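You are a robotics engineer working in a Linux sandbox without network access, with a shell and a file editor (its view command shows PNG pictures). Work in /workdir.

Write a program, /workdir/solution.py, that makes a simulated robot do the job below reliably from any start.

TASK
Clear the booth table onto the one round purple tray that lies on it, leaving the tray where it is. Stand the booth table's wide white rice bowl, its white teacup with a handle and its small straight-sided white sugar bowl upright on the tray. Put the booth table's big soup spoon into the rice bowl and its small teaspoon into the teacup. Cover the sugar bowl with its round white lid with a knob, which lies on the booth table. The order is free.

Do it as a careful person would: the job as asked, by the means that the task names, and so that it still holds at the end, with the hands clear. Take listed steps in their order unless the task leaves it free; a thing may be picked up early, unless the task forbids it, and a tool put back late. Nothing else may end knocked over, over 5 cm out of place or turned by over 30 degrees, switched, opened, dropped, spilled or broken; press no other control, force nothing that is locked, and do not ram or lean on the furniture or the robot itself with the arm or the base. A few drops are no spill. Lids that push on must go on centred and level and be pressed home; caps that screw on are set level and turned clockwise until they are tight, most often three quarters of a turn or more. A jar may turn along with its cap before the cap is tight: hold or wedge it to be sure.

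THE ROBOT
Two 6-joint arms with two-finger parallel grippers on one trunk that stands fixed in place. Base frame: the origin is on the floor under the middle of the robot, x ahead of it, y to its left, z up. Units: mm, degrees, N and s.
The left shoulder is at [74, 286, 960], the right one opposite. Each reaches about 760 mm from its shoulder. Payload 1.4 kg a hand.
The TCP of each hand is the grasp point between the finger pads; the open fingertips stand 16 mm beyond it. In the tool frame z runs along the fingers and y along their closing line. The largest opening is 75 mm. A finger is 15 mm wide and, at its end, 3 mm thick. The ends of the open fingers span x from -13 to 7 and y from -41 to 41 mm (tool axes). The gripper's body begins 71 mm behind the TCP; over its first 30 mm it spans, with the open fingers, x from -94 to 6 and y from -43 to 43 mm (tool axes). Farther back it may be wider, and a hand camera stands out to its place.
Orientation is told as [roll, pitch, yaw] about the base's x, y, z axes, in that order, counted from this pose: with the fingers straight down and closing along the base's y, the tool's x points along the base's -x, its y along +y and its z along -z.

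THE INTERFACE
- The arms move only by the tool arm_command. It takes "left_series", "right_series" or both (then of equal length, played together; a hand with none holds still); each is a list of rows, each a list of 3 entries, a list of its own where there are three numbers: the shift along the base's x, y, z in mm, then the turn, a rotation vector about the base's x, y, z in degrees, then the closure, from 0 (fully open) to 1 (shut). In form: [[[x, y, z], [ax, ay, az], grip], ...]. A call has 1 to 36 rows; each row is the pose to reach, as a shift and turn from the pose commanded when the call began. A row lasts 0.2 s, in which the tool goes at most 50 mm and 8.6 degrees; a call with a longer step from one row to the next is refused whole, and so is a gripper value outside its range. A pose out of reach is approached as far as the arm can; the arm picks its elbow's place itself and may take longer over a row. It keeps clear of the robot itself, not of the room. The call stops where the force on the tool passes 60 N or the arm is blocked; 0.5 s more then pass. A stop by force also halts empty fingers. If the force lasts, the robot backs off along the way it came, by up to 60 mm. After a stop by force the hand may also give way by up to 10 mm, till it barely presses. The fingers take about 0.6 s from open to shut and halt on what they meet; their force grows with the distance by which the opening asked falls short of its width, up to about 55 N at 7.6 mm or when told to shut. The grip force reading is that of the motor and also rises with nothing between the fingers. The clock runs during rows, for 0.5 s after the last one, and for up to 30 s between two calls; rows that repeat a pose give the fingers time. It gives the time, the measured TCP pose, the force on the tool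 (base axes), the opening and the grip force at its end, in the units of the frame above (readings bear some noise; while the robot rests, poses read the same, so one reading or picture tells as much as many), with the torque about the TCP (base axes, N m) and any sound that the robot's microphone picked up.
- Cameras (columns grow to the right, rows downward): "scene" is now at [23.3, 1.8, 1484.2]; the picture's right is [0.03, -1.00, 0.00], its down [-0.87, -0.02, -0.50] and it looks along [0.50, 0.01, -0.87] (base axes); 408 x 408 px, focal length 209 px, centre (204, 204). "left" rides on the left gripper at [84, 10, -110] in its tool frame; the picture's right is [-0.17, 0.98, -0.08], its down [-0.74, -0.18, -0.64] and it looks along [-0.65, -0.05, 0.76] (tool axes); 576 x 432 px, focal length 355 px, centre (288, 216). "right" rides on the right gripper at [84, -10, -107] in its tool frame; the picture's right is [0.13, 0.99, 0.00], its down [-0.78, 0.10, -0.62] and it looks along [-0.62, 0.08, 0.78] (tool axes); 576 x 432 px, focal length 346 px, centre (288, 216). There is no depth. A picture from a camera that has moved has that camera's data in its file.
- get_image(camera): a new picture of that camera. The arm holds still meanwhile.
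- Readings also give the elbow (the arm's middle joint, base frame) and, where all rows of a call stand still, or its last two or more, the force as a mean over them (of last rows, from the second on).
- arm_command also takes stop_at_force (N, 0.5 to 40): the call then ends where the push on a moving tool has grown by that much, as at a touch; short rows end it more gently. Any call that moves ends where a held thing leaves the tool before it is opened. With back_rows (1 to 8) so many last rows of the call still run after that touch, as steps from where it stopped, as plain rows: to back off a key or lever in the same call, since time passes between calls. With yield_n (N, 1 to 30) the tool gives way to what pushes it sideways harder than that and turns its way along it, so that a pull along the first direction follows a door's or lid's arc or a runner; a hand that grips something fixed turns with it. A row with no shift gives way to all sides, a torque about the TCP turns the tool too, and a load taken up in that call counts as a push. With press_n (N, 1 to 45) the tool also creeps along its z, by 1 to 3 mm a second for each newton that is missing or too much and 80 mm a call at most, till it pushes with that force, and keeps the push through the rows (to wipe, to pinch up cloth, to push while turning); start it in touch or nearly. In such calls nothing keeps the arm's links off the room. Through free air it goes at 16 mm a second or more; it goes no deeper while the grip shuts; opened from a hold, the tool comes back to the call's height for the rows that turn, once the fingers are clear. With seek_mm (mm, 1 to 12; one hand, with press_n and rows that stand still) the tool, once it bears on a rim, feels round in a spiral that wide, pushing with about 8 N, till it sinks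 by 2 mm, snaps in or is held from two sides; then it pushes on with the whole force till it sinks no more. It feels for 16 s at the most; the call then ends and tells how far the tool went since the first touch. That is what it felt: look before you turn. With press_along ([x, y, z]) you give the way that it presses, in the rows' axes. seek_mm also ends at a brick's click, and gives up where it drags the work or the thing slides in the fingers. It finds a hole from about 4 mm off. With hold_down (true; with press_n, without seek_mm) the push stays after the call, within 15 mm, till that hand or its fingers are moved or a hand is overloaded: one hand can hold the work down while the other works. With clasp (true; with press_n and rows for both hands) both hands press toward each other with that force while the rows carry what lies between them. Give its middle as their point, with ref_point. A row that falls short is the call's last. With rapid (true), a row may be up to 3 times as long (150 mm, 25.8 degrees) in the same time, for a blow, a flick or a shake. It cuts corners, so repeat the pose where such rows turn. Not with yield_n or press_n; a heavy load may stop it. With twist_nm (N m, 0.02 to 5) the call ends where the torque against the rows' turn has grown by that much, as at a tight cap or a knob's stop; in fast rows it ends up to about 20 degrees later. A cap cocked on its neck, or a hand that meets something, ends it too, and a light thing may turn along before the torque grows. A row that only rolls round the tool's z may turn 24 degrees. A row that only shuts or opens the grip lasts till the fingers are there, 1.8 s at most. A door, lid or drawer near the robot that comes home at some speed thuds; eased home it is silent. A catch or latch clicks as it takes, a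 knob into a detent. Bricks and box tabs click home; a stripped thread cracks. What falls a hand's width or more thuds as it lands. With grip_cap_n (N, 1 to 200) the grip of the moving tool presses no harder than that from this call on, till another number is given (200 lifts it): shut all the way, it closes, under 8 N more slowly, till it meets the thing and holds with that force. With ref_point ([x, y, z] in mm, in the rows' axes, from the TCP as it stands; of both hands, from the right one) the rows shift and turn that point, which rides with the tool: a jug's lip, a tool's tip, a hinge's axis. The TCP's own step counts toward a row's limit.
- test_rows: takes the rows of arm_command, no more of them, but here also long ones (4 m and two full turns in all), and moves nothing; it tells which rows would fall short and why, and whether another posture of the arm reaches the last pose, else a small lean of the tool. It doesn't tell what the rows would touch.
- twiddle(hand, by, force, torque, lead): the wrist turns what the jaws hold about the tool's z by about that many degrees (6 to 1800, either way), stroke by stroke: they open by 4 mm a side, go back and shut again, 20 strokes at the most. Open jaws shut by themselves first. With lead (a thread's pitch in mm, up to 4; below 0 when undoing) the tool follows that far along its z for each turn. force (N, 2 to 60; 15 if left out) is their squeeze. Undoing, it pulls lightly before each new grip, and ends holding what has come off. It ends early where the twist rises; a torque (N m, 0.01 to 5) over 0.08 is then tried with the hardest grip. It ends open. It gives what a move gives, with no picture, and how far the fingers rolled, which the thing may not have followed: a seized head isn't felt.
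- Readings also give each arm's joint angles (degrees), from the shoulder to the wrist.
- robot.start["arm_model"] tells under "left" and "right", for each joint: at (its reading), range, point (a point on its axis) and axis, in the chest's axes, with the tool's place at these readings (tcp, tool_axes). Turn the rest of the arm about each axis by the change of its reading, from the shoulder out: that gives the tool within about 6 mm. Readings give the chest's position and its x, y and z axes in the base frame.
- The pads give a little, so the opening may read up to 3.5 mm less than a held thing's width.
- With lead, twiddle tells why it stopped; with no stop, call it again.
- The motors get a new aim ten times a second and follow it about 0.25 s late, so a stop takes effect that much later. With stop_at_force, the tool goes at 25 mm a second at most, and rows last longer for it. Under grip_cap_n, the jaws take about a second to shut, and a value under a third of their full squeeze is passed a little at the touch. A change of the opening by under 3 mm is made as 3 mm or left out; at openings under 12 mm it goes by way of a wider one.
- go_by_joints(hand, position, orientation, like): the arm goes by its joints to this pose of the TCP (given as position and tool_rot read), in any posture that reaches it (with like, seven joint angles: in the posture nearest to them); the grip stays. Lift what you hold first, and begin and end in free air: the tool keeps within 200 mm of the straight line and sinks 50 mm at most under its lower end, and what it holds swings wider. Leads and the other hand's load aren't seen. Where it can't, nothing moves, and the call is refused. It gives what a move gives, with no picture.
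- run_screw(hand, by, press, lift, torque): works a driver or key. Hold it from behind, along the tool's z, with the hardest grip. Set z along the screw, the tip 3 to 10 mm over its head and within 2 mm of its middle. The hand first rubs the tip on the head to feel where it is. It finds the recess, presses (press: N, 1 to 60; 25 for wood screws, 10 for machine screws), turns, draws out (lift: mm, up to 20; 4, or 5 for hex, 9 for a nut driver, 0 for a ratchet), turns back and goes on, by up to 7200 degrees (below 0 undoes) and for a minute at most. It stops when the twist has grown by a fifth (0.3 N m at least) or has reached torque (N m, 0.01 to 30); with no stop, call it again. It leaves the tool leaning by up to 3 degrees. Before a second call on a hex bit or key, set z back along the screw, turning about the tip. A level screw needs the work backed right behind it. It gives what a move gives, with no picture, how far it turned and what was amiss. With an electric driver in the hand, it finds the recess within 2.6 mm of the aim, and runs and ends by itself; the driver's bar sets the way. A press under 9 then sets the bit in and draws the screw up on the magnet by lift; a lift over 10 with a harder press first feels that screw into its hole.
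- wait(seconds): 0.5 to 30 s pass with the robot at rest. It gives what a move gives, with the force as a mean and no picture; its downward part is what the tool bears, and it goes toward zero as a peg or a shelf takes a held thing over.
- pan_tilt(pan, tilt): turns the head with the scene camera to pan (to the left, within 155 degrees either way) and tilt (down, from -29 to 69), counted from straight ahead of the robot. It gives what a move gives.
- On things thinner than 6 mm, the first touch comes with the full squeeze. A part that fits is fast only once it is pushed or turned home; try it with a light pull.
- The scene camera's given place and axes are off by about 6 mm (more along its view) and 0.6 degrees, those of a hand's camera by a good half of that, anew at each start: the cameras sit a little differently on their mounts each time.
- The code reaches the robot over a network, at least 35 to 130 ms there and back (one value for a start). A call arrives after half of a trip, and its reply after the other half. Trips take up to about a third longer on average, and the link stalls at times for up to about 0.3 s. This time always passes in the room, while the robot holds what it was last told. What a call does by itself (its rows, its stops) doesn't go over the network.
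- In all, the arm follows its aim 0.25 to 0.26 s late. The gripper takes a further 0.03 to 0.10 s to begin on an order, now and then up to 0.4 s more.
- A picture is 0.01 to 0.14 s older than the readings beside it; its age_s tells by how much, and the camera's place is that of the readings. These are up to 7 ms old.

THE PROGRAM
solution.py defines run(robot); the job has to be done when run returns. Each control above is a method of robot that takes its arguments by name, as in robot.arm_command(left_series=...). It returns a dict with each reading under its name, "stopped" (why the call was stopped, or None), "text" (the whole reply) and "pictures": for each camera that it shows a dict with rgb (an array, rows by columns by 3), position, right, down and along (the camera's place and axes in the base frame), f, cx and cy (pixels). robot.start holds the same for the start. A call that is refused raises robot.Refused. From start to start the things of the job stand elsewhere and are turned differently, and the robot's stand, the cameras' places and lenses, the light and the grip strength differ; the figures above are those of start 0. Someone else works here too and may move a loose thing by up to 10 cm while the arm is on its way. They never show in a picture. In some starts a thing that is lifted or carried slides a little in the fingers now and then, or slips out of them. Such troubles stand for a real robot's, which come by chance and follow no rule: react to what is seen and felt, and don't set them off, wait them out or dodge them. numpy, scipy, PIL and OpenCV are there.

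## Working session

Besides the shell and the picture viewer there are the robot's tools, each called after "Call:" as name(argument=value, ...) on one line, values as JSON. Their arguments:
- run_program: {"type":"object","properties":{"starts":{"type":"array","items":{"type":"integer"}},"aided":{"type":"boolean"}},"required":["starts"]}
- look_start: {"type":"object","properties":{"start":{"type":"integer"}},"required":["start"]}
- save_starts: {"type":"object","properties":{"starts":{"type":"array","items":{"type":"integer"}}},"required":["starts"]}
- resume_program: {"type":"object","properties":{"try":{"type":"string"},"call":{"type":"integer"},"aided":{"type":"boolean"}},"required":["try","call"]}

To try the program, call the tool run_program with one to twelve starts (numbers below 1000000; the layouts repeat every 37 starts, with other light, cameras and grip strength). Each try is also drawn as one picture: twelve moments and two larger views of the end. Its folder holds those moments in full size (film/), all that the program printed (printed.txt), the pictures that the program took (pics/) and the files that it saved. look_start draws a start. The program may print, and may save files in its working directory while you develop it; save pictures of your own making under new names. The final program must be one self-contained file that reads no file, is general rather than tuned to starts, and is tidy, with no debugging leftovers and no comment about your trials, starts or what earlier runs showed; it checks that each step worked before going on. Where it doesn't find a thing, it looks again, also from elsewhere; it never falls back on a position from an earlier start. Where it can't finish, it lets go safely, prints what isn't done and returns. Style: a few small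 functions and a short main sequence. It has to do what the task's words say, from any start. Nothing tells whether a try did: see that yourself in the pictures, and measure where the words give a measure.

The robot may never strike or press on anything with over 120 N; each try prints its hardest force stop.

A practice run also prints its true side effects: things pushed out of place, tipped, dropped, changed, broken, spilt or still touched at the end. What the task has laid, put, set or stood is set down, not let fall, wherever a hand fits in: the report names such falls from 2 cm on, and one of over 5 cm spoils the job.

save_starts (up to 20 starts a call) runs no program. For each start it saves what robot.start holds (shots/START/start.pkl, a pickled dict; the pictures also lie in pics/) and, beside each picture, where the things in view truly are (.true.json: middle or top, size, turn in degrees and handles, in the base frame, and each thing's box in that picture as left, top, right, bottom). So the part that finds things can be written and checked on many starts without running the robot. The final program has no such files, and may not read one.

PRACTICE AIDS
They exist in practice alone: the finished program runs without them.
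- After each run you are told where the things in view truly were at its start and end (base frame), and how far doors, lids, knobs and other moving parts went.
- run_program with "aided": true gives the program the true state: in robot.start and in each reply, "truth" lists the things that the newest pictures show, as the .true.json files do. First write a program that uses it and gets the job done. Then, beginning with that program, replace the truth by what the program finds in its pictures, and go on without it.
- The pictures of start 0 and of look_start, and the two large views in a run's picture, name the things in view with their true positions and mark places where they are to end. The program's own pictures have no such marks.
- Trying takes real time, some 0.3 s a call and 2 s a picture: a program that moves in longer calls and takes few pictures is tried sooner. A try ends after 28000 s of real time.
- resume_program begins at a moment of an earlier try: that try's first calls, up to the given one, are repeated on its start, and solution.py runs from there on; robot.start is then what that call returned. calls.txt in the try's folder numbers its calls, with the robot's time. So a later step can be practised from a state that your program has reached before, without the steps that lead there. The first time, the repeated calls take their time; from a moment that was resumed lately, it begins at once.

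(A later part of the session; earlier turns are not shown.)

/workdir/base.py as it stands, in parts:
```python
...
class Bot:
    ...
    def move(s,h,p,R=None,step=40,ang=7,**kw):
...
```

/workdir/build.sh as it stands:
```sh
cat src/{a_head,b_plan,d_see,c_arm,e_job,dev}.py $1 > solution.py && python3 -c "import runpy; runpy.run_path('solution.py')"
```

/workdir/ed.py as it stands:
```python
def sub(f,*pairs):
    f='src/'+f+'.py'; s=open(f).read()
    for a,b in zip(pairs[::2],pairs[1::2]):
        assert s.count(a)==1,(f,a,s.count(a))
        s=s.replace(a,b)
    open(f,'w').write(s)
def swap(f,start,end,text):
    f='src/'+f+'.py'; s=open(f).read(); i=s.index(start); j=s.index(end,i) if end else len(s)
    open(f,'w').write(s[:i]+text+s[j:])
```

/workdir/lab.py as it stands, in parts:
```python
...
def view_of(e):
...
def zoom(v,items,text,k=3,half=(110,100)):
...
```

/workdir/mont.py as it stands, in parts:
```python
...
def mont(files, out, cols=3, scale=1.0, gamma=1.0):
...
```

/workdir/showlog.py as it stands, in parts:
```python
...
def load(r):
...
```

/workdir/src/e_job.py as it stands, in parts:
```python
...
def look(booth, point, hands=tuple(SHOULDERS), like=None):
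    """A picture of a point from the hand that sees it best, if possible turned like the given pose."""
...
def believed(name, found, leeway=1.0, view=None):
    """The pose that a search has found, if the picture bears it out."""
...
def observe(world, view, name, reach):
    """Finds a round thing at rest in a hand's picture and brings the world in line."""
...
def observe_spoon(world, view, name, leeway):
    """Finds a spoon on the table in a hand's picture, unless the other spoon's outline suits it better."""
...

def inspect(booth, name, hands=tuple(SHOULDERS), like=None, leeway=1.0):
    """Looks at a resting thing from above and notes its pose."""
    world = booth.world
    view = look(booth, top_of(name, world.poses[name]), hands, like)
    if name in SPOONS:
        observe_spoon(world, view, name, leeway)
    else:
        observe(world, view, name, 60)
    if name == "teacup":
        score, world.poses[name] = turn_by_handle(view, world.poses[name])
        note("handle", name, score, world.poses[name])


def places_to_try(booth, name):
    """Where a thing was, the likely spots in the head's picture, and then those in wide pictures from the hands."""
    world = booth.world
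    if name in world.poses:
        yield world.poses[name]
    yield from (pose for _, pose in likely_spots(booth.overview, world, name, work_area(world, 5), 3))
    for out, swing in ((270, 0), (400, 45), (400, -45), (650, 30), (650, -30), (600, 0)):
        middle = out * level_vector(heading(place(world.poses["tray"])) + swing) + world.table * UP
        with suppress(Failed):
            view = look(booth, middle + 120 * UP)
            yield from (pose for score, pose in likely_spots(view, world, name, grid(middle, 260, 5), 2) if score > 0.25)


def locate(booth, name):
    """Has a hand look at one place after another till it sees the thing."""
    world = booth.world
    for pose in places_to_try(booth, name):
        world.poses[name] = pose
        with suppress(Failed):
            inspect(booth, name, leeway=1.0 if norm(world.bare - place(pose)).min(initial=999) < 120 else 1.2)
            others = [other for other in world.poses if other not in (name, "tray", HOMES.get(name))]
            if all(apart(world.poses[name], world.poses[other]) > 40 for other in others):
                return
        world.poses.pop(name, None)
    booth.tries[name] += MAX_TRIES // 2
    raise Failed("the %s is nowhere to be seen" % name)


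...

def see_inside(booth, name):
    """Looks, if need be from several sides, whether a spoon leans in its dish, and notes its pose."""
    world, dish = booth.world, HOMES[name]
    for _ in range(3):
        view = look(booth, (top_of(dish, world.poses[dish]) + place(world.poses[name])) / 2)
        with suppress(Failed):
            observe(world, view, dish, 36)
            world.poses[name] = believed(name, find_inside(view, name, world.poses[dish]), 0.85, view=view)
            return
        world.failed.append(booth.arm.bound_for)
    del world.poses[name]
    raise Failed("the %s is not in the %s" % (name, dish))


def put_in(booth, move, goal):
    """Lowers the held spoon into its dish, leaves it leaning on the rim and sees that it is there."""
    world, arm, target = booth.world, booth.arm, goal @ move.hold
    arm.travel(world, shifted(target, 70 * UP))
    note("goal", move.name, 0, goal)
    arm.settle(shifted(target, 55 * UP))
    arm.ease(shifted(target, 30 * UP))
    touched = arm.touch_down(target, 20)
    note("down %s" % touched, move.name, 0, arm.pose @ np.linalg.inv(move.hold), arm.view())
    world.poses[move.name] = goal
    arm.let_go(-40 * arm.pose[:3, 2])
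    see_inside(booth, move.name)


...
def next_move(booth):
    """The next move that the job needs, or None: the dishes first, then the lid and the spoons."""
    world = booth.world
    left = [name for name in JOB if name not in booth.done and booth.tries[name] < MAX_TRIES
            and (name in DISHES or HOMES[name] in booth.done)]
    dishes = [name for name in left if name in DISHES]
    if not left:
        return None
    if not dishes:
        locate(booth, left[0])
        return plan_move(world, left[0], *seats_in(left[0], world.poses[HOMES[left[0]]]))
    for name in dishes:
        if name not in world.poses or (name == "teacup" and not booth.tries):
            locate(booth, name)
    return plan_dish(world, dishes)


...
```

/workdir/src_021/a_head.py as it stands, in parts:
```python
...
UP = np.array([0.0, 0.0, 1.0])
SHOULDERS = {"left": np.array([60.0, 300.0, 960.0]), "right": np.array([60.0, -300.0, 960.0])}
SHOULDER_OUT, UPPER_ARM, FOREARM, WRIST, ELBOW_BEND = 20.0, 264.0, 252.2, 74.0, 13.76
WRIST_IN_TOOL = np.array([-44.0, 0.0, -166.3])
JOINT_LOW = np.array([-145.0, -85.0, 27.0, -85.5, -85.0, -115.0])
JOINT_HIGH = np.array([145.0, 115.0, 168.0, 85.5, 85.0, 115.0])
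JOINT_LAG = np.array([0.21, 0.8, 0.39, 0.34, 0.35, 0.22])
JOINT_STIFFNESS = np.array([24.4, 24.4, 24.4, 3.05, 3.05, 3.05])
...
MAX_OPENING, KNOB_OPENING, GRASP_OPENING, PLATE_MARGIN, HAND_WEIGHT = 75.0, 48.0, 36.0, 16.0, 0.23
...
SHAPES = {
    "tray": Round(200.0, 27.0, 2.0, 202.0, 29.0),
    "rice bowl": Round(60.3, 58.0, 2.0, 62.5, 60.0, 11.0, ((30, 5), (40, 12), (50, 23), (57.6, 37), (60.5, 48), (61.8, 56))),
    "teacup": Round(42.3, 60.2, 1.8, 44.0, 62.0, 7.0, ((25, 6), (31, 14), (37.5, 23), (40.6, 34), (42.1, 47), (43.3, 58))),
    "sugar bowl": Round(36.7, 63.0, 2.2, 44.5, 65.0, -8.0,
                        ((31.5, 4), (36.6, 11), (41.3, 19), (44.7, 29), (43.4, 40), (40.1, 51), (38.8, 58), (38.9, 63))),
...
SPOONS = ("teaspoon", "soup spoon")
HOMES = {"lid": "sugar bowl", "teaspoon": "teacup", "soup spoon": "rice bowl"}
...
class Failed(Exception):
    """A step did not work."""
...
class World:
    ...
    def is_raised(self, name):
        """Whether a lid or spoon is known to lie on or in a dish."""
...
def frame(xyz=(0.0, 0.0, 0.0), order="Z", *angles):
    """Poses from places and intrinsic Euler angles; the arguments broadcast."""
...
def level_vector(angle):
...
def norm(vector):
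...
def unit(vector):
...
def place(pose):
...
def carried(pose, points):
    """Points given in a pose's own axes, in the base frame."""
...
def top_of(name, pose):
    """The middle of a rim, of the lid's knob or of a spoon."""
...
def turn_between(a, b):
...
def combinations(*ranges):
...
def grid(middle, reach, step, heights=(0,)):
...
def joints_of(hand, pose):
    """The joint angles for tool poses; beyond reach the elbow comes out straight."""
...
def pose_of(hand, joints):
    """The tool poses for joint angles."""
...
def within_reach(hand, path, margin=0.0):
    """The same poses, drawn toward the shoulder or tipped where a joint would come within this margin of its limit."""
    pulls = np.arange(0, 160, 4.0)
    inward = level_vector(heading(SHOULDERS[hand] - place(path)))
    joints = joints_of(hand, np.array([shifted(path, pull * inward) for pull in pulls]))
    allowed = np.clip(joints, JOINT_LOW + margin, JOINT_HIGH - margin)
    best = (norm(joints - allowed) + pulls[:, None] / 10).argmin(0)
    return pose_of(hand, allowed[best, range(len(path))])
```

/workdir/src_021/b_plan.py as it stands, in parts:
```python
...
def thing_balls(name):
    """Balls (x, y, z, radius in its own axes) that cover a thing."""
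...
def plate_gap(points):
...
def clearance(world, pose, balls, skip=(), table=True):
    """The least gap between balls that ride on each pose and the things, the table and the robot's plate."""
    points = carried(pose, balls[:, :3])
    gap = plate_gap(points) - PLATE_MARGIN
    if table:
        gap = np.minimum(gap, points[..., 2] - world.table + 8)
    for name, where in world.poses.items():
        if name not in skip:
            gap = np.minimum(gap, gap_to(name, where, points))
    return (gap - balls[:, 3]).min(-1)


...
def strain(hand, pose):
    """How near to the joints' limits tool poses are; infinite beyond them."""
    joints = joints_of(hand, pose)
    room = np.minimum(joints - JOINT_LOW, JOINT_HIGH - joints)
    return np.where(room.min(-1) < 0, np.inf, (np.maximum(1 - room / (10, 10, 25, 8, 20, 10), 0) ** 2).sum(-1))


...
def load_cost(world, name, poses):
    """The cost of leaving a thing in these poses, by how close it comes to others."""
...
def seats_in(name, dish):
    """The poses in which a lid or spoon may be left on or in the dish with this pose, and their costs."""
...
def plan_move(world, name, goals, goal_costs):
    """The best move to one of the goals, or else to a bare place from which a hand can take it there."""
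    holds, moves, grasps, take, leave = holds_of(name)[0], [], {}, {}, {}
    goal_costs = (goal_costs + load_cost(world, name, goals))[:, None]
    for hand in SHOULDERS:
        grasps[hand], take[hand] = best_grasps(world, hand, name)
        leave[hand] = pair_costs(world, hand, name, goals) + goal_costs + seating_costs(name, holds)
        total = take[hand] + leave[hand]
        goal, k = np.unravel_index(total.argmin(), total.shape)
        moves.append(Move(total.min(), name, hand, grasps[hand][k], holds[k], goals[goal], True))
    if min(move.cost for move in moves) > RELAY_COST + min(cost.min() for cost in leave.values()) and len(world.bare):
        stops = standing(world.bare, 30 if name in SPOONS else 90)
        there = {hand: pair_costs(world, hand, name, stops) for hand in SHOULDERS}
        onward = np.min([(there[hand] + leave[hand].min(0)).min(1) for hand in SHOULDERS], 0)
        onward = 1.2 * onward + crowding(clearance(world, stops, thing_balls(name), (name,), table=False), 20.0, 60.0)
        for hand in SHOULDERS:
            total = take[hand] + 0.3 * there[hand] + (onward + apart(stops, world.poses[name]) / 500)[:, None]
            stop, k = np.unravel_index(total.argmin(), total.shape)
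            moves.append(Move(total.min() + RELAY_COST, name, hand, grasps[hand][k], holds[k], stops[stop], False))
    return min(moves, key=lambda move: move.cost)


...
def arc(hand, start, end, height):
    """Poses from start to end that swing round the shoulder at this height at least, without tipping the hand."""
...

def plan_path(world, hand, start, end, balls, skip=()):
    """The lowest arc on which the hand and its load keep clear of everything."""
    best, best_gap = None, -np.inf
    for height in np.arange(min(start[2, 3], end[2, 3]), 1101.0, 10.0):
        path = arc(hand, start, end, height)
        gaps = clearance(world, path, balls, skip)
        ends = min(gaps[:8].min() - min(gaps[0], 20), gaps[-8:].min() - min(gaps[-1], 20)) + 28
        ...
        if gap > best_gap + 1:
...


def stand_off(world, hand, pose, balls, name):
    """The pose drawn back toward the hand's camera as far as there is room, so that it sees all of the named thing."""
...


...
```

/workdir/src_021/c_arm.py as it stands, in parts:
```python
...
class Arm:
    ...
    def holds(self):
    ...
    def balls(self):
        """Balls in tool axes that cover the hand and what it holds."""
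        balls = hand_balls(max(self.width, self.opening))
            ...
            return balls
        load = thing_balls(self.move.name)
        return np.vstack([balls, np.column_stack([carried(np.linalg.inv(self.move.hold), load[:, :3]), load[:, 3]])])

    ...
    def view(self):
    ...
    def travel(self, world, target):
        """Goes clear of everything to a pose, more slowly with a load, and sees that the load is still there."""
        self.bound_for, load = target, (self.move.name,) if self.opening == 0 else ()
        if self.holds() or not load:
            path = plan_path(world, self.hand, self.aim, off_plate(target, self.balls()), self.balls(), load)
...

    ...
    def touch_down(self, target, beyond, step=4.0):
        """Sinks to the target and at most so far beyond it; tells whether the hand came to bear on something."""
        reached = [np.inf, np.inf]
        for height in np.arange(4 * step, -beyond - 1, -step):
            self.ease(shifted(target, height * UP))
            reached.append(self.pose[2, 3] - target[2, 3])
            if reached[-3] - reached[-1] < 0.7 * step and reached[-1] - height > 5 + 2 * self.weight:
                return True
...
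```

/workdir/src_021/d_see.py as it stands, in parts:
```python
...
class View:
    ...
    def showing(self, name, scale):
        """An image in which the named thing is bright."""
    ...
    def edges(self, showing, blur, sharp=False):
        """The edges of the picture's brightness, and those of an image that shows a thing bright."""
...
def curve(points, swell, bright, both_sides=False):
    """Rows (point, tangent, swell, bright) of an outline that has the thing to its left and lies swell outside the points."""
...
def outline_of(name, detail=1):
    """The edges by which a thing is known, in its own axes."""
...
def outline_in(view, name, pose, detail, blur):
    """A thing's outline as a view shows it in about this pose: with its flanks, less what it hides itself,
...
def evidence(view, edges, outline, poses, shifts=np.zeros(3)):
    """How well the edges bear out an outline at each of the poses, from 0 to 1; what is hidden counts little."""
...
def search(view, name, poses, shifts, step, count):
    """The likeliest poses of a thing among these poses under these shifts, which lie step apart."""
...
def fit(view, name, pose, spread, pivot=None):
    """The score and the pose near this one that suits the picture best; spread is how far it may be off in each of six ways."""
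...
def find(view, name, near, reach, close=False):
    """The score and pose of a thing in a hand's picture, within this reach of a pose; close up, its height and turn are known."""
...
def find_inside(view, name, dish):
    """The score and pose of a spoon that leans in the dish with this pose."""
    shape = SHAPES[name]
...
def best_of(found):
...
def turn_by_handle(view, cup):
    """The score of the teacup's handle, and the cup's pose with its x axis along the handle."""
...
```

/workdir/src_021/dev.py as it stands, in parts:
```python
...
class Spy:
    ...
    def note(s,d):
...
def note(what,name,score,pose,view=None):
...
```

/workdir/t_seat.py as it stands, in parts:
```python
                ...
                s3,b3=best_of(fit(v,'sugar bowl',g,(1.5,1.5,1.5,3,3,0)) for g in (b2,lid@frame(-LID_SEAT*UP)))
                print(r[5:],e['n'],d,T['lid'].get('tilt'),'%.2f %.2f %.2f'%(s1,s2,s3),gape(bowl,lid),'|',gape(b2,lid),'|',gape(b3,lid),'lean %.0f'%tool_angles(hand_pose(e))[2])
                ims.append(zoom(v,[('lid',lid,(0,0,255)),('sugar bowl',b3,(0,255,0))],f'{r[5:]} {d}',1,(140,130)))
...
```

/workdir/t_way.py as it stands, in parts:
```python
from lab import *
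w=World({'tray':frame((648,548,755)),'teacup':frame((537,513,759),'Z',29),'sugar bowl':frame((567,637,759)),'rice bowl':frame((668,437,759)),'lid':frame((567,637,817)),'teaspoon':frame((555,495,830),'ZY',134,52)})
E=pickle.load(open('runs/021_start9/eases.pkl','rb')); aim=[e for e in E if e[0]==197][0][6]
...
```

```bash
cd /workdir && cat t_in.py; cat showlog.py; grep -h -E "observe (teaspoon|soup spoon)" runs/02[01]*/trace.txt | awk '{ if ($0 ~ /\[ *[-0-9.]+ +[-0-9.]+ +8[0-9][0-9]/) print }' | cut -c1-150
```

```text
from lab import *
def find_inside(view, name, dish):
    shape = SHAPES[name]
    yaw, pitch = combinations(range(0, 360, 4), shape.pitch + np.array([-14, -6, 2]))
    poses = frame(place(dish) + (shape.seat[1] - 10) * UP, "ZY", yaw, pitch) @ frame((shape.head[0] - shape.length / 2, 0, -6))
    return best_of(fit(view, name, guess, (4, 3, 3, 8, 3, 2)) for guess in search(view, name, poses, grid(0, 24, 3), 3, 2))
ims=[]
for r in sorted(glob.glob('runs/'+sys.argv[1])):
    for e in load(r):
        for n,P,s,w in e['found']:
            if e['cam']!='scene' and n in('teacup','rice bowl') and (w=='after' or (w=='observe' and e['n']>100 and e['T'][n]['centre'][0]>560)):
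                v=view_of(e)
                if norm(v.eye-place(P))<270: continue
                sp=[k for k,h in HOMES.items() if h==n][0]; t=time.time(); sc,Q=find_inside(v,sp,P)
                print(r[9:],e['n'],w,sp,'%.2f'%sc,place(Q)-place(P),'pitch %.0f'%-np.degrees(np.arcsin(Q[2,0])),'%.1fs'%(time.time()-t))
                ims.append((w,zoom(v,[(n,P,(0,255,0)),(sp,Q,(0,0,255))],'%s %d %.2f'%(r[9:],e['n'],sc),2,(115,115))))
mont([i for w,i in sorted(ims,key=lambda a:a[0])][:8],'v/a.png',4)
import sys,pickle,cv2,glob,re
from mont import mont
def load(r):
    L=pickle.load(open(r+'/log.pkl','rb')); F=sorted((f for f in glob.glob(r+'/pics/*.png') if not f.split('/')[-1].startswith('000_')),key=lambda f:int(f.split('/')[-1].split('_')[0]))
    for e,f in zip(L,F[-len(L):]): e['file']=f
    return L
def pic(e):
    p=dict(e['pictures'][e['cam']]); p['rgb']=cv2.imread(e['file'])[...,::-1].copy(); return p
if __name__=='__main__':
    ims=[]
    for r in sys.argv[1].split(','):
        for i,e in enumerate(load('runs/'+r)):
            if re.search(sys.argv[2],f"#{e['n']} {e['cam']} {e['tag']}"):
                im=cv2.imread(e['file']); 
                if e['cam']!='scene': im=im[::-1,::-1].copy()
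                cv2.putText(im,f"{r[9:]} #{e['n']} {e['tag']}",(3,16),0,0.6,(0,255,255),1); ims.append(im)
    mont(ims[:20],'v/a.png',int(sys.argv[3]),float(sys.argv[4]),0.65); print(len(ims))
#   197 observe teaspoon 0.46 [729.  -72.1 832.6] yaw -90 tilt [45.8 -7.8] ([728.0, -79.0, 819.0], -91.0, 46, [763.0, 876.0])
#   256 observe soup spoon 0.57 [702.9 171.5 803.7] yaw -95 tilt [23.3 -8.8] ([698.0, 167.0, 817.0], -94.0, 31, [762.0, 873.0])
#   251 observe teaspoon 0.47 [ 777.  -243.8  824.7] yaw -172 tilt [ 13.5 -30.7] ([761.0, -244.0, 813.0], -166.0, 44, [759.0, 868.0])
#   289 observe soup spoon 0.54 [680.1   9.8 808.3] yaw -118 tilt [ 19.8 -15.6] ([676.0, 18.0, 812.0], -119.0, 30, [759.0, 865.0])
#   228 observe teaspoon 0.43 [693.2  51.8 815.3] yaw 179 tilt [  5.5 -39.1] ([192.0, 201.0, 760.0], -6.0, 0, [753.0, 767.0])
#   195 observe teaspoon 0.35 [583.3 621.4 814.3] yaw 107 tilt [-34.  -13.3] ([584.0, 623.0, 814.0], 108.0, 46, [758.0, 870.0])
#   236 observe soup spoon 0.58 [651.9 466.7 809.4] yaw -75 tilt [27.5  3.8] ([650.0, 467.0, 813.0], -76.0, 31, [759.0, 866.0])
#   278 observe teaspoon 0.40 [ 484.8 -840.7  820.8] yaw 138 tilt [-38.3 -26.8] ([487.0, -831.0, 809.0], 135.0, 44, [754.0, 864.0])
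#   347 observe soup spoon 0.59 [ 579.3 -660.3  814.9] yaw 60 tilt [-27.2  10.9] ([578.0, -652.0, 808.0], 62.0, 31, [754.0, 863.0])
#   228 observe teaspoon 0.42 [720.   -0.5 834.9] yaw 131 tilt [-31.6 -21.6] ([709.0, 23.0, 811.0], 135.0, 46, [755.0, 867.0])
#   311 observe soup spoon 0.50 [ 741.5 -124.6  819. ] yaw -48 tilt [25.1 15.4] ([736.0, -125.0, 810.0], -50.0, 31, [756.0, 865.0])
#   200 observe teaspoon 0.52 [ 782.5 -255.3  820.5] yaw -146 tilt [ 14.8 -38.2] ([775.0, -255.0, 813.0], -145.0, 43, [760.0, 867.0])
#   239 observe soup spoon 0.55 [680.2  10.5 809.4] yaw -112 tilt [ 22.3 -10.6] ([677.0, 16.0, 812.0], -112.0, 31, [759.0, 866.0])
#   195 observe teaspoon 0.39 [724.   39.1 829.8] yaw 115 tilt [-40.1 -17.4] ([724.0, 45.0, 811.0], 118.0, 43, [758.0, 865.0])
#   232 observe soup spoon 0.52 [585.  -59.2 811.9] yaw 67 tilt [-24.1   6.9] ([585.0, -43.0, 810.0], 68.0, 31, [757.0, 864.0])
#   349 observe soup spoon 0.57 [661.1 487.7 810. ] yaw -89 tilt [27.5  6.1] ([662.0, 486.0, 813.0], -90.0, 31, [759.0, 867.0])
```

```bash
cd /workdir && cat > t_in.py <<'EOF'
from lab import *
ims=[]
for r in sorted(glob.glob('runs/'+sys.argv[1])):
    for e in load(r):
        F={n:P for n,P,s,w in e['found'] if w=='observe'}
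        for n,P in F.items():
            if e['cam']!='scene' and n in('teacup','rice bowl'):
                v=view_of(e)
                if norm(v.eye-place(P))<290 or e[e['cam']+'_grip_width']<70: continue
                sp=[k for k,h in HOMES.items() if h==n][0]; t=time.time(); sc,Q=find_inside(v,sp,P)
                print(r[5:],e['n'],sp,'IN ' if sp in F else 'out','%.2f'%sc,'%.1fs'%(time.time()-t))
                ims.append((abs(sc-0.35),zoom(v,[(n,P,(0,255,0)),(sp,Q,(0,0,255))],'%s %d %.2f'%(r[9:],e['n'],sc),2,(115,115))))
mont([i for w,i in sorted(ims,key=lambda a:a[0])][:8],'v/a.png',4)
EOF
python3 t_in.py '02[01]*' | sort -k3,3 -k4,6 | cut -c1-60
```

```text
021_start19 311 soup spoon IN  0.50 1.0s
021_start47 232 soup spoon IN  0.52 1.0s
021_start20 347 soup spoon IN  0.53 1.1s
020_start38 289 soup spoon IN  0.54 1.0s
021_start38 239 soup spoon IN  0.55 1.1s
020_start3 256 soup spoon IN  0.57 1.0s
021_start9 349 soup spoon IN  0.57 1.0s
020_start9 236 soup spoon IN  0.59 1.1s
021_start15 347 soup spoon IN  0.59 1.2s
021_start15 53 soup spoon out 0.13 1.0s
020_start3 37 soup spoon out 0.14 1.0s
021_start20 65 soup spoon out 0.14 1.1s
021_start9 36 soup spoon out 0.15 1.0s
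021_start38 39 soup spoon out 0.16 1.1s
020_start38 37 soup spoon out 0.17 1.0s
020_start47 37 soup spoon out 0.17 1.1s
020_start9 37 soup spoon out 0.17 1.1s
021_start19 79 soup spoon out 0.17 1.0s
021_start15 73 soup spoon out 0.21 1.0s
020_start47 79 soup spoon out 0.25 1.1s
021_start47 11 soup spoon out 0.25 1.0s
020_start9 195 teaspoon IN  0.34 1.0s
021_start47 195 teaspoon IN  0.39 1.1s
021_start15 278 teaspoon IN  0.40 1.1s
020_start38 251 teaspoon IN  0.43 1.0s
021_start19 228 teaspoon IN  0.43 1.1s
020_start47 228 teaspoon IN  0.45 1.0s
020_start3 197 teaspoon IN  0.47 1.0s
021_start38 200 teaspoon IN  0.50 1.0s
021_start20 6 teaspoon out 0.15 1.1s
020_start9 6 teaspoon out 0.18 1.0s
021_start38 6 teaspoon out 0.19 1.1s
020_start38 6 teaspoon out 0.20 1.0s
021_start9 6 teaspoon out 0.20 1.1s
021_start15 6 teaspoon out 0.23 1.0s
021_start20 36 teaspoon out 0.23 1.0s
021_start38 69 teaspoon out 0.24 1.0s
021_start47 6 teaspoon out 0.24 1.0s
020_start3 6 teaspoon out 0.24 1.1s
020_start47 6 teaspoon out 0.25 1.1s
021_start15 104 teaspoon out 0.27 1.0s
021_start19 48 teaspoon out 0.27 1.0s
021_start19 38 teaspoon out 0.27 1.1s
020_start38 67 teaspoon out 0.28 1.1s
021_start19 6 teaspoon out 0.28 1.1s
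020_start47 51 teaspoon out 0.30 1.1s
021_start9 10 teaspoon out 0.32 1.0s
020_start9 61 teaspoon out 0.33 1.0s
020_start3 64 teaspoon out 0.35 1.0s
021_start47 67 teaspoon out 0.36 1.0s
```

View /workdir/v/a.png

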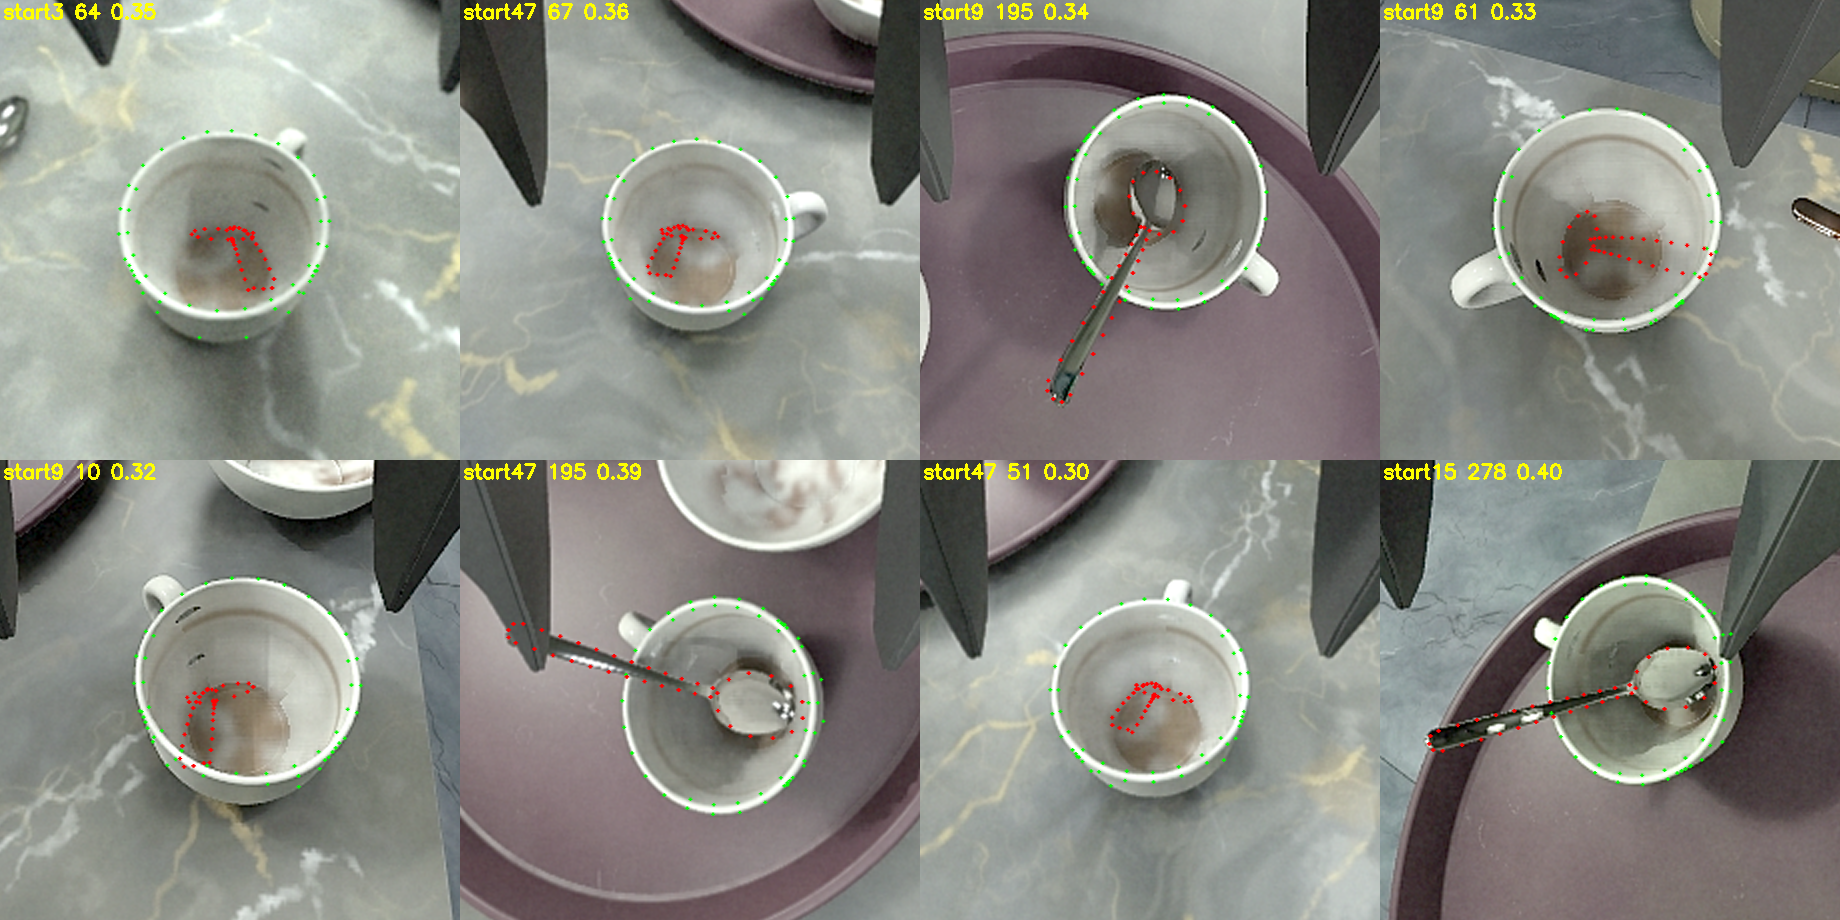

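```bash
cd /workdir && cat > t_in.py <<'EOF'
from lab import *
def find_inside(view, name, dish):
    shape = SHAPES[name]
    yaw, pitch = combinations(range(0, 360, 4), shape.pitch + np.array([-14, -6, 2]))
    poses = frame(place(dish) + (shape.seat[1] - 10) * UP, "ZY", yaw, pitch) @ frame((shape.head[0] - shape.length / 2, 0, -6))
    poses = poses[poses[:, :3, 0] @ unit(place(dish) - view.eye) < 0.85]
    return best_of(fit(view, name, guess, (4, 3, 3, 8, 3, 2)) for guess in search(view, name, poses, grid(0, 24, 3), 3, 2))
ims=[]
for r in sorted(glob.glob('runs/'+sys.argv[1])):
    for e in load(r):
        F={n:P for n,P,s,w in e['found'] if w=='observe'}
        for n,P in F.items():
            if e['cam']!='scene' and n in('teacup',):
                v=view_of(e)
                if norm(v.eye-place(P))<290 or e[e['cam']+'_grip_width']<70: continue
                sp=[k for k,h in HOMES.items() if h==n][0]; t=time.time(); sc,Q=find_inside(v,sp,P)
                scale=v.scale(place(Q)); o=outline_in(v,sp,Q,3,1.3*scale); E=v.edges(v.showing(sp,scale),1.2)
                h=o[o[:,8]>0]
                print(r[5:],e['n'],sp,'IN ' if sp in F else 'out','%.2f'%sc,'%.2f %.2f'%(evidence(v,E,h[h[:,7]==0],Q),evidence(v,E,h[h[:,7]==1],Q)),'%.2f'%(Q[:3,0]@unit(place(Q)-v.eye)))
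                ims.append((abs(sc-0.33),zoom(v,[(n,P,(0,255,0)),(sp,Q,(0,0,255))],'%s %d %.2f'%(r[9:],e['n'],sc),2,(115,115))))
mont([i for w,i in sorted(ims,key=lambda a:a[0])][:8],'v/a.png',4)
EOF
python3 t_in.py '0[12][8901]*' | sort -k3,3 -k4,6 | cut -c1-70
```

```text
020_start9 195 teaspoon IN  0.34 0.50 0.24 0.77
021_start47 195 teaspoon IN  0.39 0.56 0.45 0.27
021_start15 278 teaspoon IN  0.40 0.58 0.38 0.32
021_start19 228 teaspoon IN  0.43 0.58 0.50 0.03
020_start38 251 teaspoon IN  0.43 0.66 0.47 0.27
020_start47 228 teaspoon IN  0.45 0.70 0.58 0.38
018_start3 250 teaspoon IN  0.46 0.59 0.49 0.47
020_start3 197 teaspoon IN  0.47 0.65 0.54 0.29
018_start38 228 teaspoon IN  0.48 0.65 0.53 0.20
018_start9 203 teaspoon IN  0.49 0.70 0.55 0.75
021_start38 200 teaspoon IN  0.50 0.71 0.54 0.21
020_start38 6 teaspoon out 0.14 0.20 0.15 0.84
018_start38 6 teaspoon out 0.15 0.08 0.11 0.37
021_start20 6 teaspoon out 0.15 0.14 0.15 0.64
021_start19 48 teaspoon out 0.16 0.08 0.09 0.01
018_start9 10 teaspoon out 0.16 0.10 0.03 0.30
021_start9 10 teaspoon out 0.16 0.11 0.03 0.39
018_start47 58 teaspoon out 0.16 0.18 0.02 0.74
018_start3 6 teaspoon out 0.16 0.20 0.12 0.61
020_start38 67 teaspoon out 0.18 0.11 0.01 0.69
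020_start9 6 teaspoon out 0.18 0.12 0.08 0.83
021_start38 6 teaspoon out 0.18 0.14 0.07 0.78
021_start38 69 teaspoon out 0.18 0.21 0.08 0.83
018_start3 78 teaspoon out 0.18 0.22 0.03 0.63
020_start47 51 teaspoon out 0.19 0.05 0.11 0.22
018_start47 6 teaspoon out 0.19 0.18 0.13 0.69
020_start3 6 teaspoon out 0.19 0.26 0.16 0.77
021_start47 67 teaspoon out 0.19 0.28 0.08 0.41
021_start47 6 teaspoon out 0.19 0.32 0.23 0.76
018_start38 77 teaspoon out 0.20 0.05 0.11 0.39
021_start9 6 teaspoon out 0.20 0.14 0.10 0.84
020_start9 61 teaspoon out 0.22 0.16 0.17 0.85
020_start3 64 teaspoon out 0.22 0.18 0.10 0.74
021_start15 104 teaspoon out 0.22 0.22 0.12 0.44
020_start47 6 teaspoon out 0.22 0.26 0.16 0.80
021_start20 36 teaspoon out 0.23 0.13 0.11 0.53
021_start15 6 teaspoon out 0.23 0.24 0.13 0.83
021_start19 38 teaspoon out 0.23 0.26 0.07 0.78
021_start19 6 teaspoon out 0.28 0.22 0.19 0.84
018_start9 6 teaspoon out 0.29 0.24 0.16 0.91
```

```bash
cd /workdir && cat > e22.py <<'EOF'
from ed import *
sub('a_head',
'''JOINT_LOW = np.array([-145.0, -85.0, 27.0, -85.5, -85.0, -115.0])
JOINT_HIGH = np.array([145.0, 115.0, 168.0, 85.5, 85.0, 115.0])
''','''JOINT_RANGES = {hand: np.array([base, (-85, 115), (27, 168), (-85.5, 85.5), (-85, 85), (-115, 115)]).T
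                for hand, base in (("left", (-74, 145)), ("right", (-145, 74)))}
''',
'''    allowed = np.clip(joints, JOINT_LOW + margin, JOINT_HIGH - margin)
''','''    allowed = np.clip(joints, JOINT_RANGES[hand][0] + margin, JOINT_RANGES[hand][1] - margin)
''')
sub('b_plan',
'''    room = np.minimum(joints - JOINT_LOW, JOINT_HIGH - joints)
''','''    room = np.minimum(joints - JOINT_RANGES[hand][0], JOINT_RANGES[hand][1] - joints)
''',
'''the table and the robot's plate."""
    points = carried(pose, balls[:, :3])
    gap = plate_gap(points) - PLATE_MARGIN
''','''the table and the robot's plate and shoulders."""
    points = carried(pose, balls[:, :3])
    gap = plate_gap(points) - PLATE_MARGIN
    for shoulder in SHOULDERS.values():
        gap = np.minimum(gap, norm(points - shoulder) - SHOULDER_SIZE)
''',
'''    goal_costs = (goal_costs + load_cost(world, name, goals))[:, None]
''','''    goal_costs = (goal_costs + load_cost(world, name, goals) + (norm(turn_between(world.poses[name], goals)) / 240) ** 2)[:, None]
''')
sub('a_head','''WRIST_IN_TOOL =''','''SHOULDER_SIZE = 110.0
WRIST_IN_TOOL =''')
swap('b_plan','def plan_path','def stand_off','''def by_joints(hand, path):
    """The same arc with its middle straight in the joints' angles, which may tip the hand."""
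    return np.concatenate([path[:8], pose_of(hand, np.linspace(*joints_of(hand, path[[8, -9]]), 48)), path[-8:]])


def plan_path(world, hand, start, end, balls, load=None):
    """The lowest arc on which the hand and its load keep clear of everything; dishes and the lid stay level."""
    paths = [arc(hand, start, end, height) for height in np.arange(min(start[2, 3], end[2, 3], 1100), 1101.0, 10.0)]
    if load in (None, *SPOONS):
        paths += [by_joints(hand, path) for path in paths]
    gaps = clearance(world, np.array(paths), balls, (load,))
    ends = np.minimum(gaps[:, :8].min(1) - np.minimum(gaps[:, 0], 20), gaps[:, -8:].min(1) - np.minimum(gaps[:, -1], 20))
    gaps = np.minimum(gaps[:, 8:-8].min(1), ends + 28)
    if gaps.max() < 3:
        raise Failed("no clear way for the %s hand" % hand)
    return paths[np.argmax(gaps > min(gaps.max() - 1, 22))]


''')
sub('c_arm',
'''        load = thing_balls(self.move.name)
''','''        load = np.vstack([thing_balls(self.move.name) - (0, 0, sag, 0) for sag in (0, 7 * self.weight)])
''',
'''Balls in tool axes that cover the hand and what it holds.''','''Balls in tool axes that cover the hand and what it holds, which may sag.''',
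'''        self.bound_for, load = target, (self.move.name,) if self.opening == 0 else ()
''','''        self.bound_for, load = target, self.move.name if self.opening == 0 else None
''',
'''        reached = [np.inf, np.inf]
''','''        reached = [6 * step, 5 * step]
''',
'''            if reached[-3] - reached[-1] < 0.7 * step and reached[-1] - height > 5 + 2 * self.weight:''',
'''            if np.ptp(reached[-3:]) < 0.7 * step and reached[-1] - height > 6 + 2 * self.weight:''')
sub('d_see',
'''    """The score and pose of a spoon that leans in the dish with this pose."""''',
'''    """The score and pose of a spoon that leans in the dish with this pose; its handle has to show from the side."""''',
'''    return best_of(fit(view, name, guess, (4, 3, 3, 8, 3, 2)) for guess in search(view, name, poses, grid(0, 24, 3), 3, 2))
''','''    guesses = search(view, name, poses[poses[:, :3, 0] @ unit(place(dish) - view.eye) < 0.85], grid(0, 24, 3), 3, 2)
    score, pose = best_of(fit(view, name, guess, (4, 3, 3, 8, 3, 2)) for guess in guesses)
    outline = outline_of(name, 3)
    return (score + evidence(view, view.edges(view.light, 1.2), outline[outline[:, 8] > outline[:, 7]], pose)) / 2, pose
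''')
swap('e_job','def inspect','def places_to_try','''def observe_inside(world, view, name):
    """Finds a spoon in its dish in a hand's picture."""
    observe(world, view, HOMES[name], 36)
    world.poses[name] = believed(name, find_inside(view, name, world.poses[HOMES[name]]), 0.9, view=view)


def inspect(booth, name, hands=tuple(SHOULDERS), like=None, leeway=1.0):
    """Looks at a resting thing from above and notes its pose; a spoon that is seen in its dish is done."""
    world = booth.world
    view = look(booth, top_of(name, world.poses[name]), hands, like)
    if name not in SPOONS:
        observe(world, view, name, 60)
    elif world.is_raised(name):
        observe_inside(world, view, name)
        booth.done.add(name)
    else:
        observe_spoon(world, view, name, leeway)
    if name == "teacup":
        score, world.poses[name] = turn_by_handle(view, world.poses[name])
        note("handle", name, score, world.poses[name])


''')
sub('e_job',
'''    """Where a thing was, the likely spots in the head's picture, and then those in wide pictures from the hands."""''',
'''    """Where a thing was, the likely spots in the head's picture, its dish, and then spots in wide pictures from the hands."""''',
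'''    for out, swing in ((270, 0)''','''    if name in HOMES:
        yield frame(top_of(HOMES[name], world.poses[HOMES[name]]))
    for out, swing in ((270, 0)''',
'''        world.poses.pop(name, None)
    booth.tries''','''        world.poses.pop(name, None)
        world.failed.append(booth.arm.bound_for)
    booth.tries''',
'''        locate(booth, left[0])
        return plan_move(world, left[0], *seats_in(left[0], world.poses[HOMES[left[0]]]))
''','''        name = left[0]
        locate(booth, name)
        return next_move(booth) if name in booth.done else plan_move(world, name, *seats_in(name, world.poses[HOMES[name]]))
''',
'''    see_inside(booth, move.name)
''','''    inspect(booth, move.name)
''')
swap('e_job','def see_inside','def put_in','')
EOF
python3 e22.py && bash build.sh && python3 t_way.py 2>&1 | head -3 && cat >> t_way.py <<'EOF'
t=time.time(); p=plan_path(w,'left',aim,T,b); print(time.time()-t, clearance(w,p,b)[::3].round(), place(p)[::6].round())
EOF
python3 t_way.py | tail -12; time python3 simplan.py "range(27)"
```

```text
0.008299307714290993 [539.6 479.4 982.2] [-90.  10. -30.] [135.   -1.7 -43.4] [ 38.6  54.8  62.2  55.2 -42.9  98.8]
890 [ 28.  28.  28.  31.  22.  87.  63. -26. -29. -34. -34. -27. -25. -15.  72. 108. 119.  72.  71.  73.  73.  73.]
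[[549. 505. 891.]
 [ 439.  476. 1039.]]
0.06585288047790527 [28. 39. 53. 57. 42. 29. 23. 26. 34. 44. 54. 62. 64. 64. 64. 63. 63. 65. 70. 73. 73. 73.] [[549. 505. 891.]
 [549. 505. 942.]
 [543. 483. 940.]
 [528. 462. 922.]
 [512. 454. 908.]
 [499. 459. 902.]
 [495. 471. 907.]
 [501. 483. 923.]
 [515. 488. 948.]
 [536. 482. 977.]
 [540. 479. 982.]]
2.2737367544323206e-13 [30. 10. 20.]
0 (np.float64(3.621367066660729), 0, []) 15.7s
   teaspoon   left    5.2 RELAY | r285 yaw66 side0 lean-28 el107 at-5 skew0 | r307 yaw-44 side0 lean-28 el88 | 492
1 (np.float64(5.216960206902913), 1, []) 21.4s
   lid        right   5.3  | r540 yaw2 side0 lean50 el103 at-3 skew0 | r671 yaw-5 side0 lean50 el40 | 126
2 (np.float64(5.277961151657228), 0, []) 12.0s
3 (np.float64(4.3232266107593516), 1, []) 19.8s
4 (np.float64(3.5810261192034645), 0, []) 12.8s
5 (np.float64(3.461471539454747), 1, []) 21.9s
6 (np.float64(4.990290499470509), 1, []) 23.4s
   teaspoon   left    5.2 RELAY | r273 yaw86 side0 lean-28 el122 at-5 skew0 | r310 yaw-38 side0 lean-28 el84 | 474
7 (np.float64(5.205316641828508), 1, []) 21.6s
8 (np.float64(3.669987475230393), 0, []) 12.4s
   lid        left    7.9 RELAY | r697 yaw7 side0 lean55 el35 at0 skew0 | r590 yaw4 side0 lean55 el92 | 300
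9 (np.float64(7.910910726962914), 1, []) 14.3s
   teaspoon   left    5.9 RELAY | r161 yaw31 side0 lean-40 el117 at-3 skew0 | r272 yaw-46 side0 lean-40 el89 | 474
10 (np.float64(5.928686326386833), 1, []) 24.0s
11 (np.float64(2.3791290121641127), 0, []) 18.7s
12 (np.float64(3.262872552465966), 0, []) 21.3s
   teaspoon   left    5.3 RELAY | r140 yaw-27 side0 lean-40 el121 at-25 skew0 | r265 yaw-57 side0 lean-40 el97 | 403
13 (np.float64(5.318212243281922), 1, []) 25.5s
14 (np.float64(3.678635100207795), 0, []) 14.0s
15 (np.float64(2.4471858529356565), 0, []) 22.6s
   lid        right   5.0  | r566 yaw11 side0 lean50 el94 at-4 skew0 | r664 yaw-4 side0 lean50 el46 | 126
16 (np.float64(5.039079267352956), 0, []) 13.3s
17 (np.float64(1.1850194506956695), 0, []) 22.3s
18 (np.float64(4.980238496611328), 1, []) 14.2s
   soup spoon left    5.5 RELAY | r282 yaw69 side0 lean0 el126 at-39 skew0 | r395 yaw-24 side0 lean0 el85 | 427
19 (np.float64(5.516909473589565), 1, []) 21.8s
20 (np.float64(0.39759032121213134), 0, []) 24.0s
   soup spoon left    6.3 RELAY | r571 yaw45 side0 lean30 el45 at-49 skew0 | r451 yaw67 side0 lean30 el90 | 316
21 (np.float64(6.345799544840691), 1, []) 21.3s
22 (np.float64(4.314446137304902), 1, []) 22.1s
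23 (np.float64(2.2548903360996313), 0, []) 20.7s
   soup spoon left    6.6 RELAY | r531 yaw51 side0 lean20 el51 at-48 skew0 | r445 yaw2 side0 lean20 el96 | 335
24 (np.float64(6.574896919610566), 1, []) 20.7s
25 (np.float64(4.454608349248982), 1, []) 19.6s
   soup spoon right   5.6  | r615 yaw-120 side15 lean-14 el44 at-41 skew24 | r539 yaw-87 side12 lean21 el53 | 81
26 (np.float64(5.605050012196214), 0, []) 24.9s
real	8m46.758s
user	7m24.148s
sys	1m21.837s
```

```bash
cd /workdir && cat > t_lidfp.py <<'EOF'
from lab import *
ims=[]
for r in sorted(glob.glob('runs/'+sys.argv[1])):
    for e in load(r):
        F={n:P for n,P,s,w in e['found'] if w=='observe'}
        for n,P in F.items():
            if e['cam']!='scene' and n in('sugar bowl','lid'):
                v=view_of(e)
                if norm(v.eye-place(P))<270 or e[e['cam']+'_grip_width']<70: continue
                t=time.time(); sc,Q=find(v,'lid',frame(top_of(n,P)) if n!='lid' else frame(place(P)),60)
                scale=v.scale(place(Q)); o=outline_in(v,'lid',Q,3,1.3*scale); E=v.edges(v.light,1.2)
                k=o[o[:,2]>20]; inner=curve((36.7*level_vector(np.arange(0,360,5.))+8.7*UP)[::-1],2.2,1)
                print(r[5:],e['n'],n[:3],'%.2f'%sc,'knob %.2f inner %.2f'%(evidence(v,E,k,Q),evidence(v,E,inner,Q)),'z %.0f'%Q[2,3])
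                ims.append((abs(sc-0.55),zoom(v,[('lid',Q,(0,0,255))],'%s %d %.2f'%(r[9:],e['n'],sc),3,(75,75))))
mont([i for w,i in sorted(ims,key=lambda a:a[0])][:8],'v/a.png',4)
EOF
python3 t_lidfp.py '02[01]*' | sort -k3,3 -k4,6 | cut -c1-70
```

```text
021_start9 126 lid 0.34 knob 0.79 inner -0.02 z 760
020_start3 93 lid 0.66 knob 0.34 inner -0.12 z 768
020_start47 162 lid 0.67 knob 0.30 inner 0.02 z 829
021_start47 96 lid 0.69 knob 0.27 inner -0.05 z 762
021_start15 178 lid 0.70 knob 0.32 inner -0.03 z 833
020_start9 89 lid 0.70 knob 0.49 inner 0.03 z 762
021_start9 108 lid 0.70 knob 0.49 inner 0.03 z 760
020_start9 138 lid 0.71 knob 0.34 inner -0.01 z 761
020_start9 130 lid 0.71 knob 0.37 inner -0.01 z 756
020_start47 109 lid 0.71 knob 0.40 inner -0.07 z 765
021_start38 95 lid 0.72 knob 0.27 inner -0.06 z 765
020_start3 89 lid 0.72 knob 0.29 inner -0.15 z 775
021_start9 106 lid 0.72 knob 0.34 inner -0.03 z 764
020_start9 122 lid 0.72 knob 0.36 inner -0.04 z 764
020_start9 146 lid 0.72 knob 0.39 inner -0.09 z 755
021_start47 92 lid 0.73 knob 0.28 inner -0.07 z 761
020_start38 135 lid 0.73 knob 0.32 inner -0.06 z 767
020_start47 160 lid 0.73 knob 0.34 inner -0.04 z 826
021_start15 176 lid 0.73 knob 0.36 inner -0.08 z 831
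021_start15 134 lid 0.73 knob 0.38 inner -0.06 z 762
020_start47 146 lid 0.73 knob 0.41 inner -0.00 z 832
020_start47 144 lid 0.74 knob 0.23 inner -0.29 z 846
020_start47 105 lid 0.74 knob 0.31 inner -0.08 z 767
021_start9 132 lid 0.74 knob 0.37 inner -0.01 z 761
021_start19 110 lid 0.74 knob 0.38 inner -0.14 z 763
021_start38 99 lid 0.74 knob 0.40 inner -0.05 z 760
021_start20 130 lid 0.74 knob 0.44 inner -0.06 z 747
021_start19 106 lid 0.75 knob 0.28 inner -0.09 z 770
020_start38 93 lid 0.75 knob 0.30 inner -0.07 z 774
020_start38 131 lid 0.75 knob 0.31 inner -0.06 z 773
020_start38 153 lid 0.75 knob 0.34 inner -0.22 z 764
020_start38 97 lid 0.75 knob 0.43 inner -0.04 z 761
020_start9 154 lid 0.75 knob 0.46 inner -0.00 z 757
021_start9 128 lid 0.76 knob 0.26 inner -0.04 z 765
020_start9 85 lid 0.76 knob 0.42 inner -0.05 z 759
021_start20 95 lid 0.76 knob 0.46 inner -0.02 z 745
020_start38 111 lid 0.77 knob 0.34 inner -0.09 z 776
021_start20 126 lid 0.77 knob 0.35 inner -0.07 z 751
020_start38 149 lid 0.77 knob 0.36 inner -0.23 z 776
021_start20 91 lid 0.77 knob 0.36 inner -0.08 z 751
021_start15 130 lid 0.77 knob 0.37 inner -0.06 z 766
020_start38 115 lid 0.78 knob 0.46 inner 0.01 z 761
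021_start47 94 sug 0.49 knob -0.13 inner 0.83 z 823
021_start19 108 sug 0.50 knob -0.13 inner 0.84 z 826
020_start3 91 sug 0.53 knob -0.04 inner 0.85 z 834
021_start38 97 sug 0.57 knob -0.07 inner 0.73 z 824
020_start9 87 sug 0.58 knob -0.01 inner 0.82 z 818
021_start15 132 sug 0.58 knob -0.06 inner 0.87 z 820
020_start47 10 sug 0.58 knob 0.12 inner 0.81 z 823
020_start38 133 sug 0.59 knob 0.00 inner 0.83 z 820
020_start38 95 sug 0.60 knob 0.03 inner 0.81 z 825
021_start9 68 sug 0.60 knob 0.07 inner 0.89 z 813
020_start47 107 sug 0.61 knob 0.07 inner 0.85 z 825
021_start9 130 sug 0.61 knob 0.09 inner 0.74 z 819
020_start38 10 sug 0.62 knob 0.04 inner 0.86 z 819
020_start38 113 sug 0.62 knob 0.09 inner 0.82 z 824
020_start38 151 sug 0.62 knob 0.10 inner 0.82 z 820
021_start47 40 sug 0.62 knob 0.15 inner 0.88 z 819
021_start9 80 sug 0.63 knob 0.12 inner 0.79 z 813
021_start20 93 sug 0.64 knob 0.04 inner 0.86 z 799
021_start38 10 sug 0.65 knob 0.13 inner 0.85 z 811
021_start19 10 sug 0.65 knob 0.19 inner 0.87 z 816
021_start15 10 sug 0.66 knob 0.04 inner 0.88 z 808
020_start3 10 sug 0.67 knob 0.21 inner 0.89 z 823
021_start20 10 sug 0.68 knob 0.04 inner 0.20 z 813
021_start15 24 sug 0.70 knob 0.07 inner 0.13 z 826
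020_start9 10 sug 0.72 knob 0.15 inner 0.86 z 809
021_start20 128 sug 0.76 knob 0.27 inner 0.17 z 814
```

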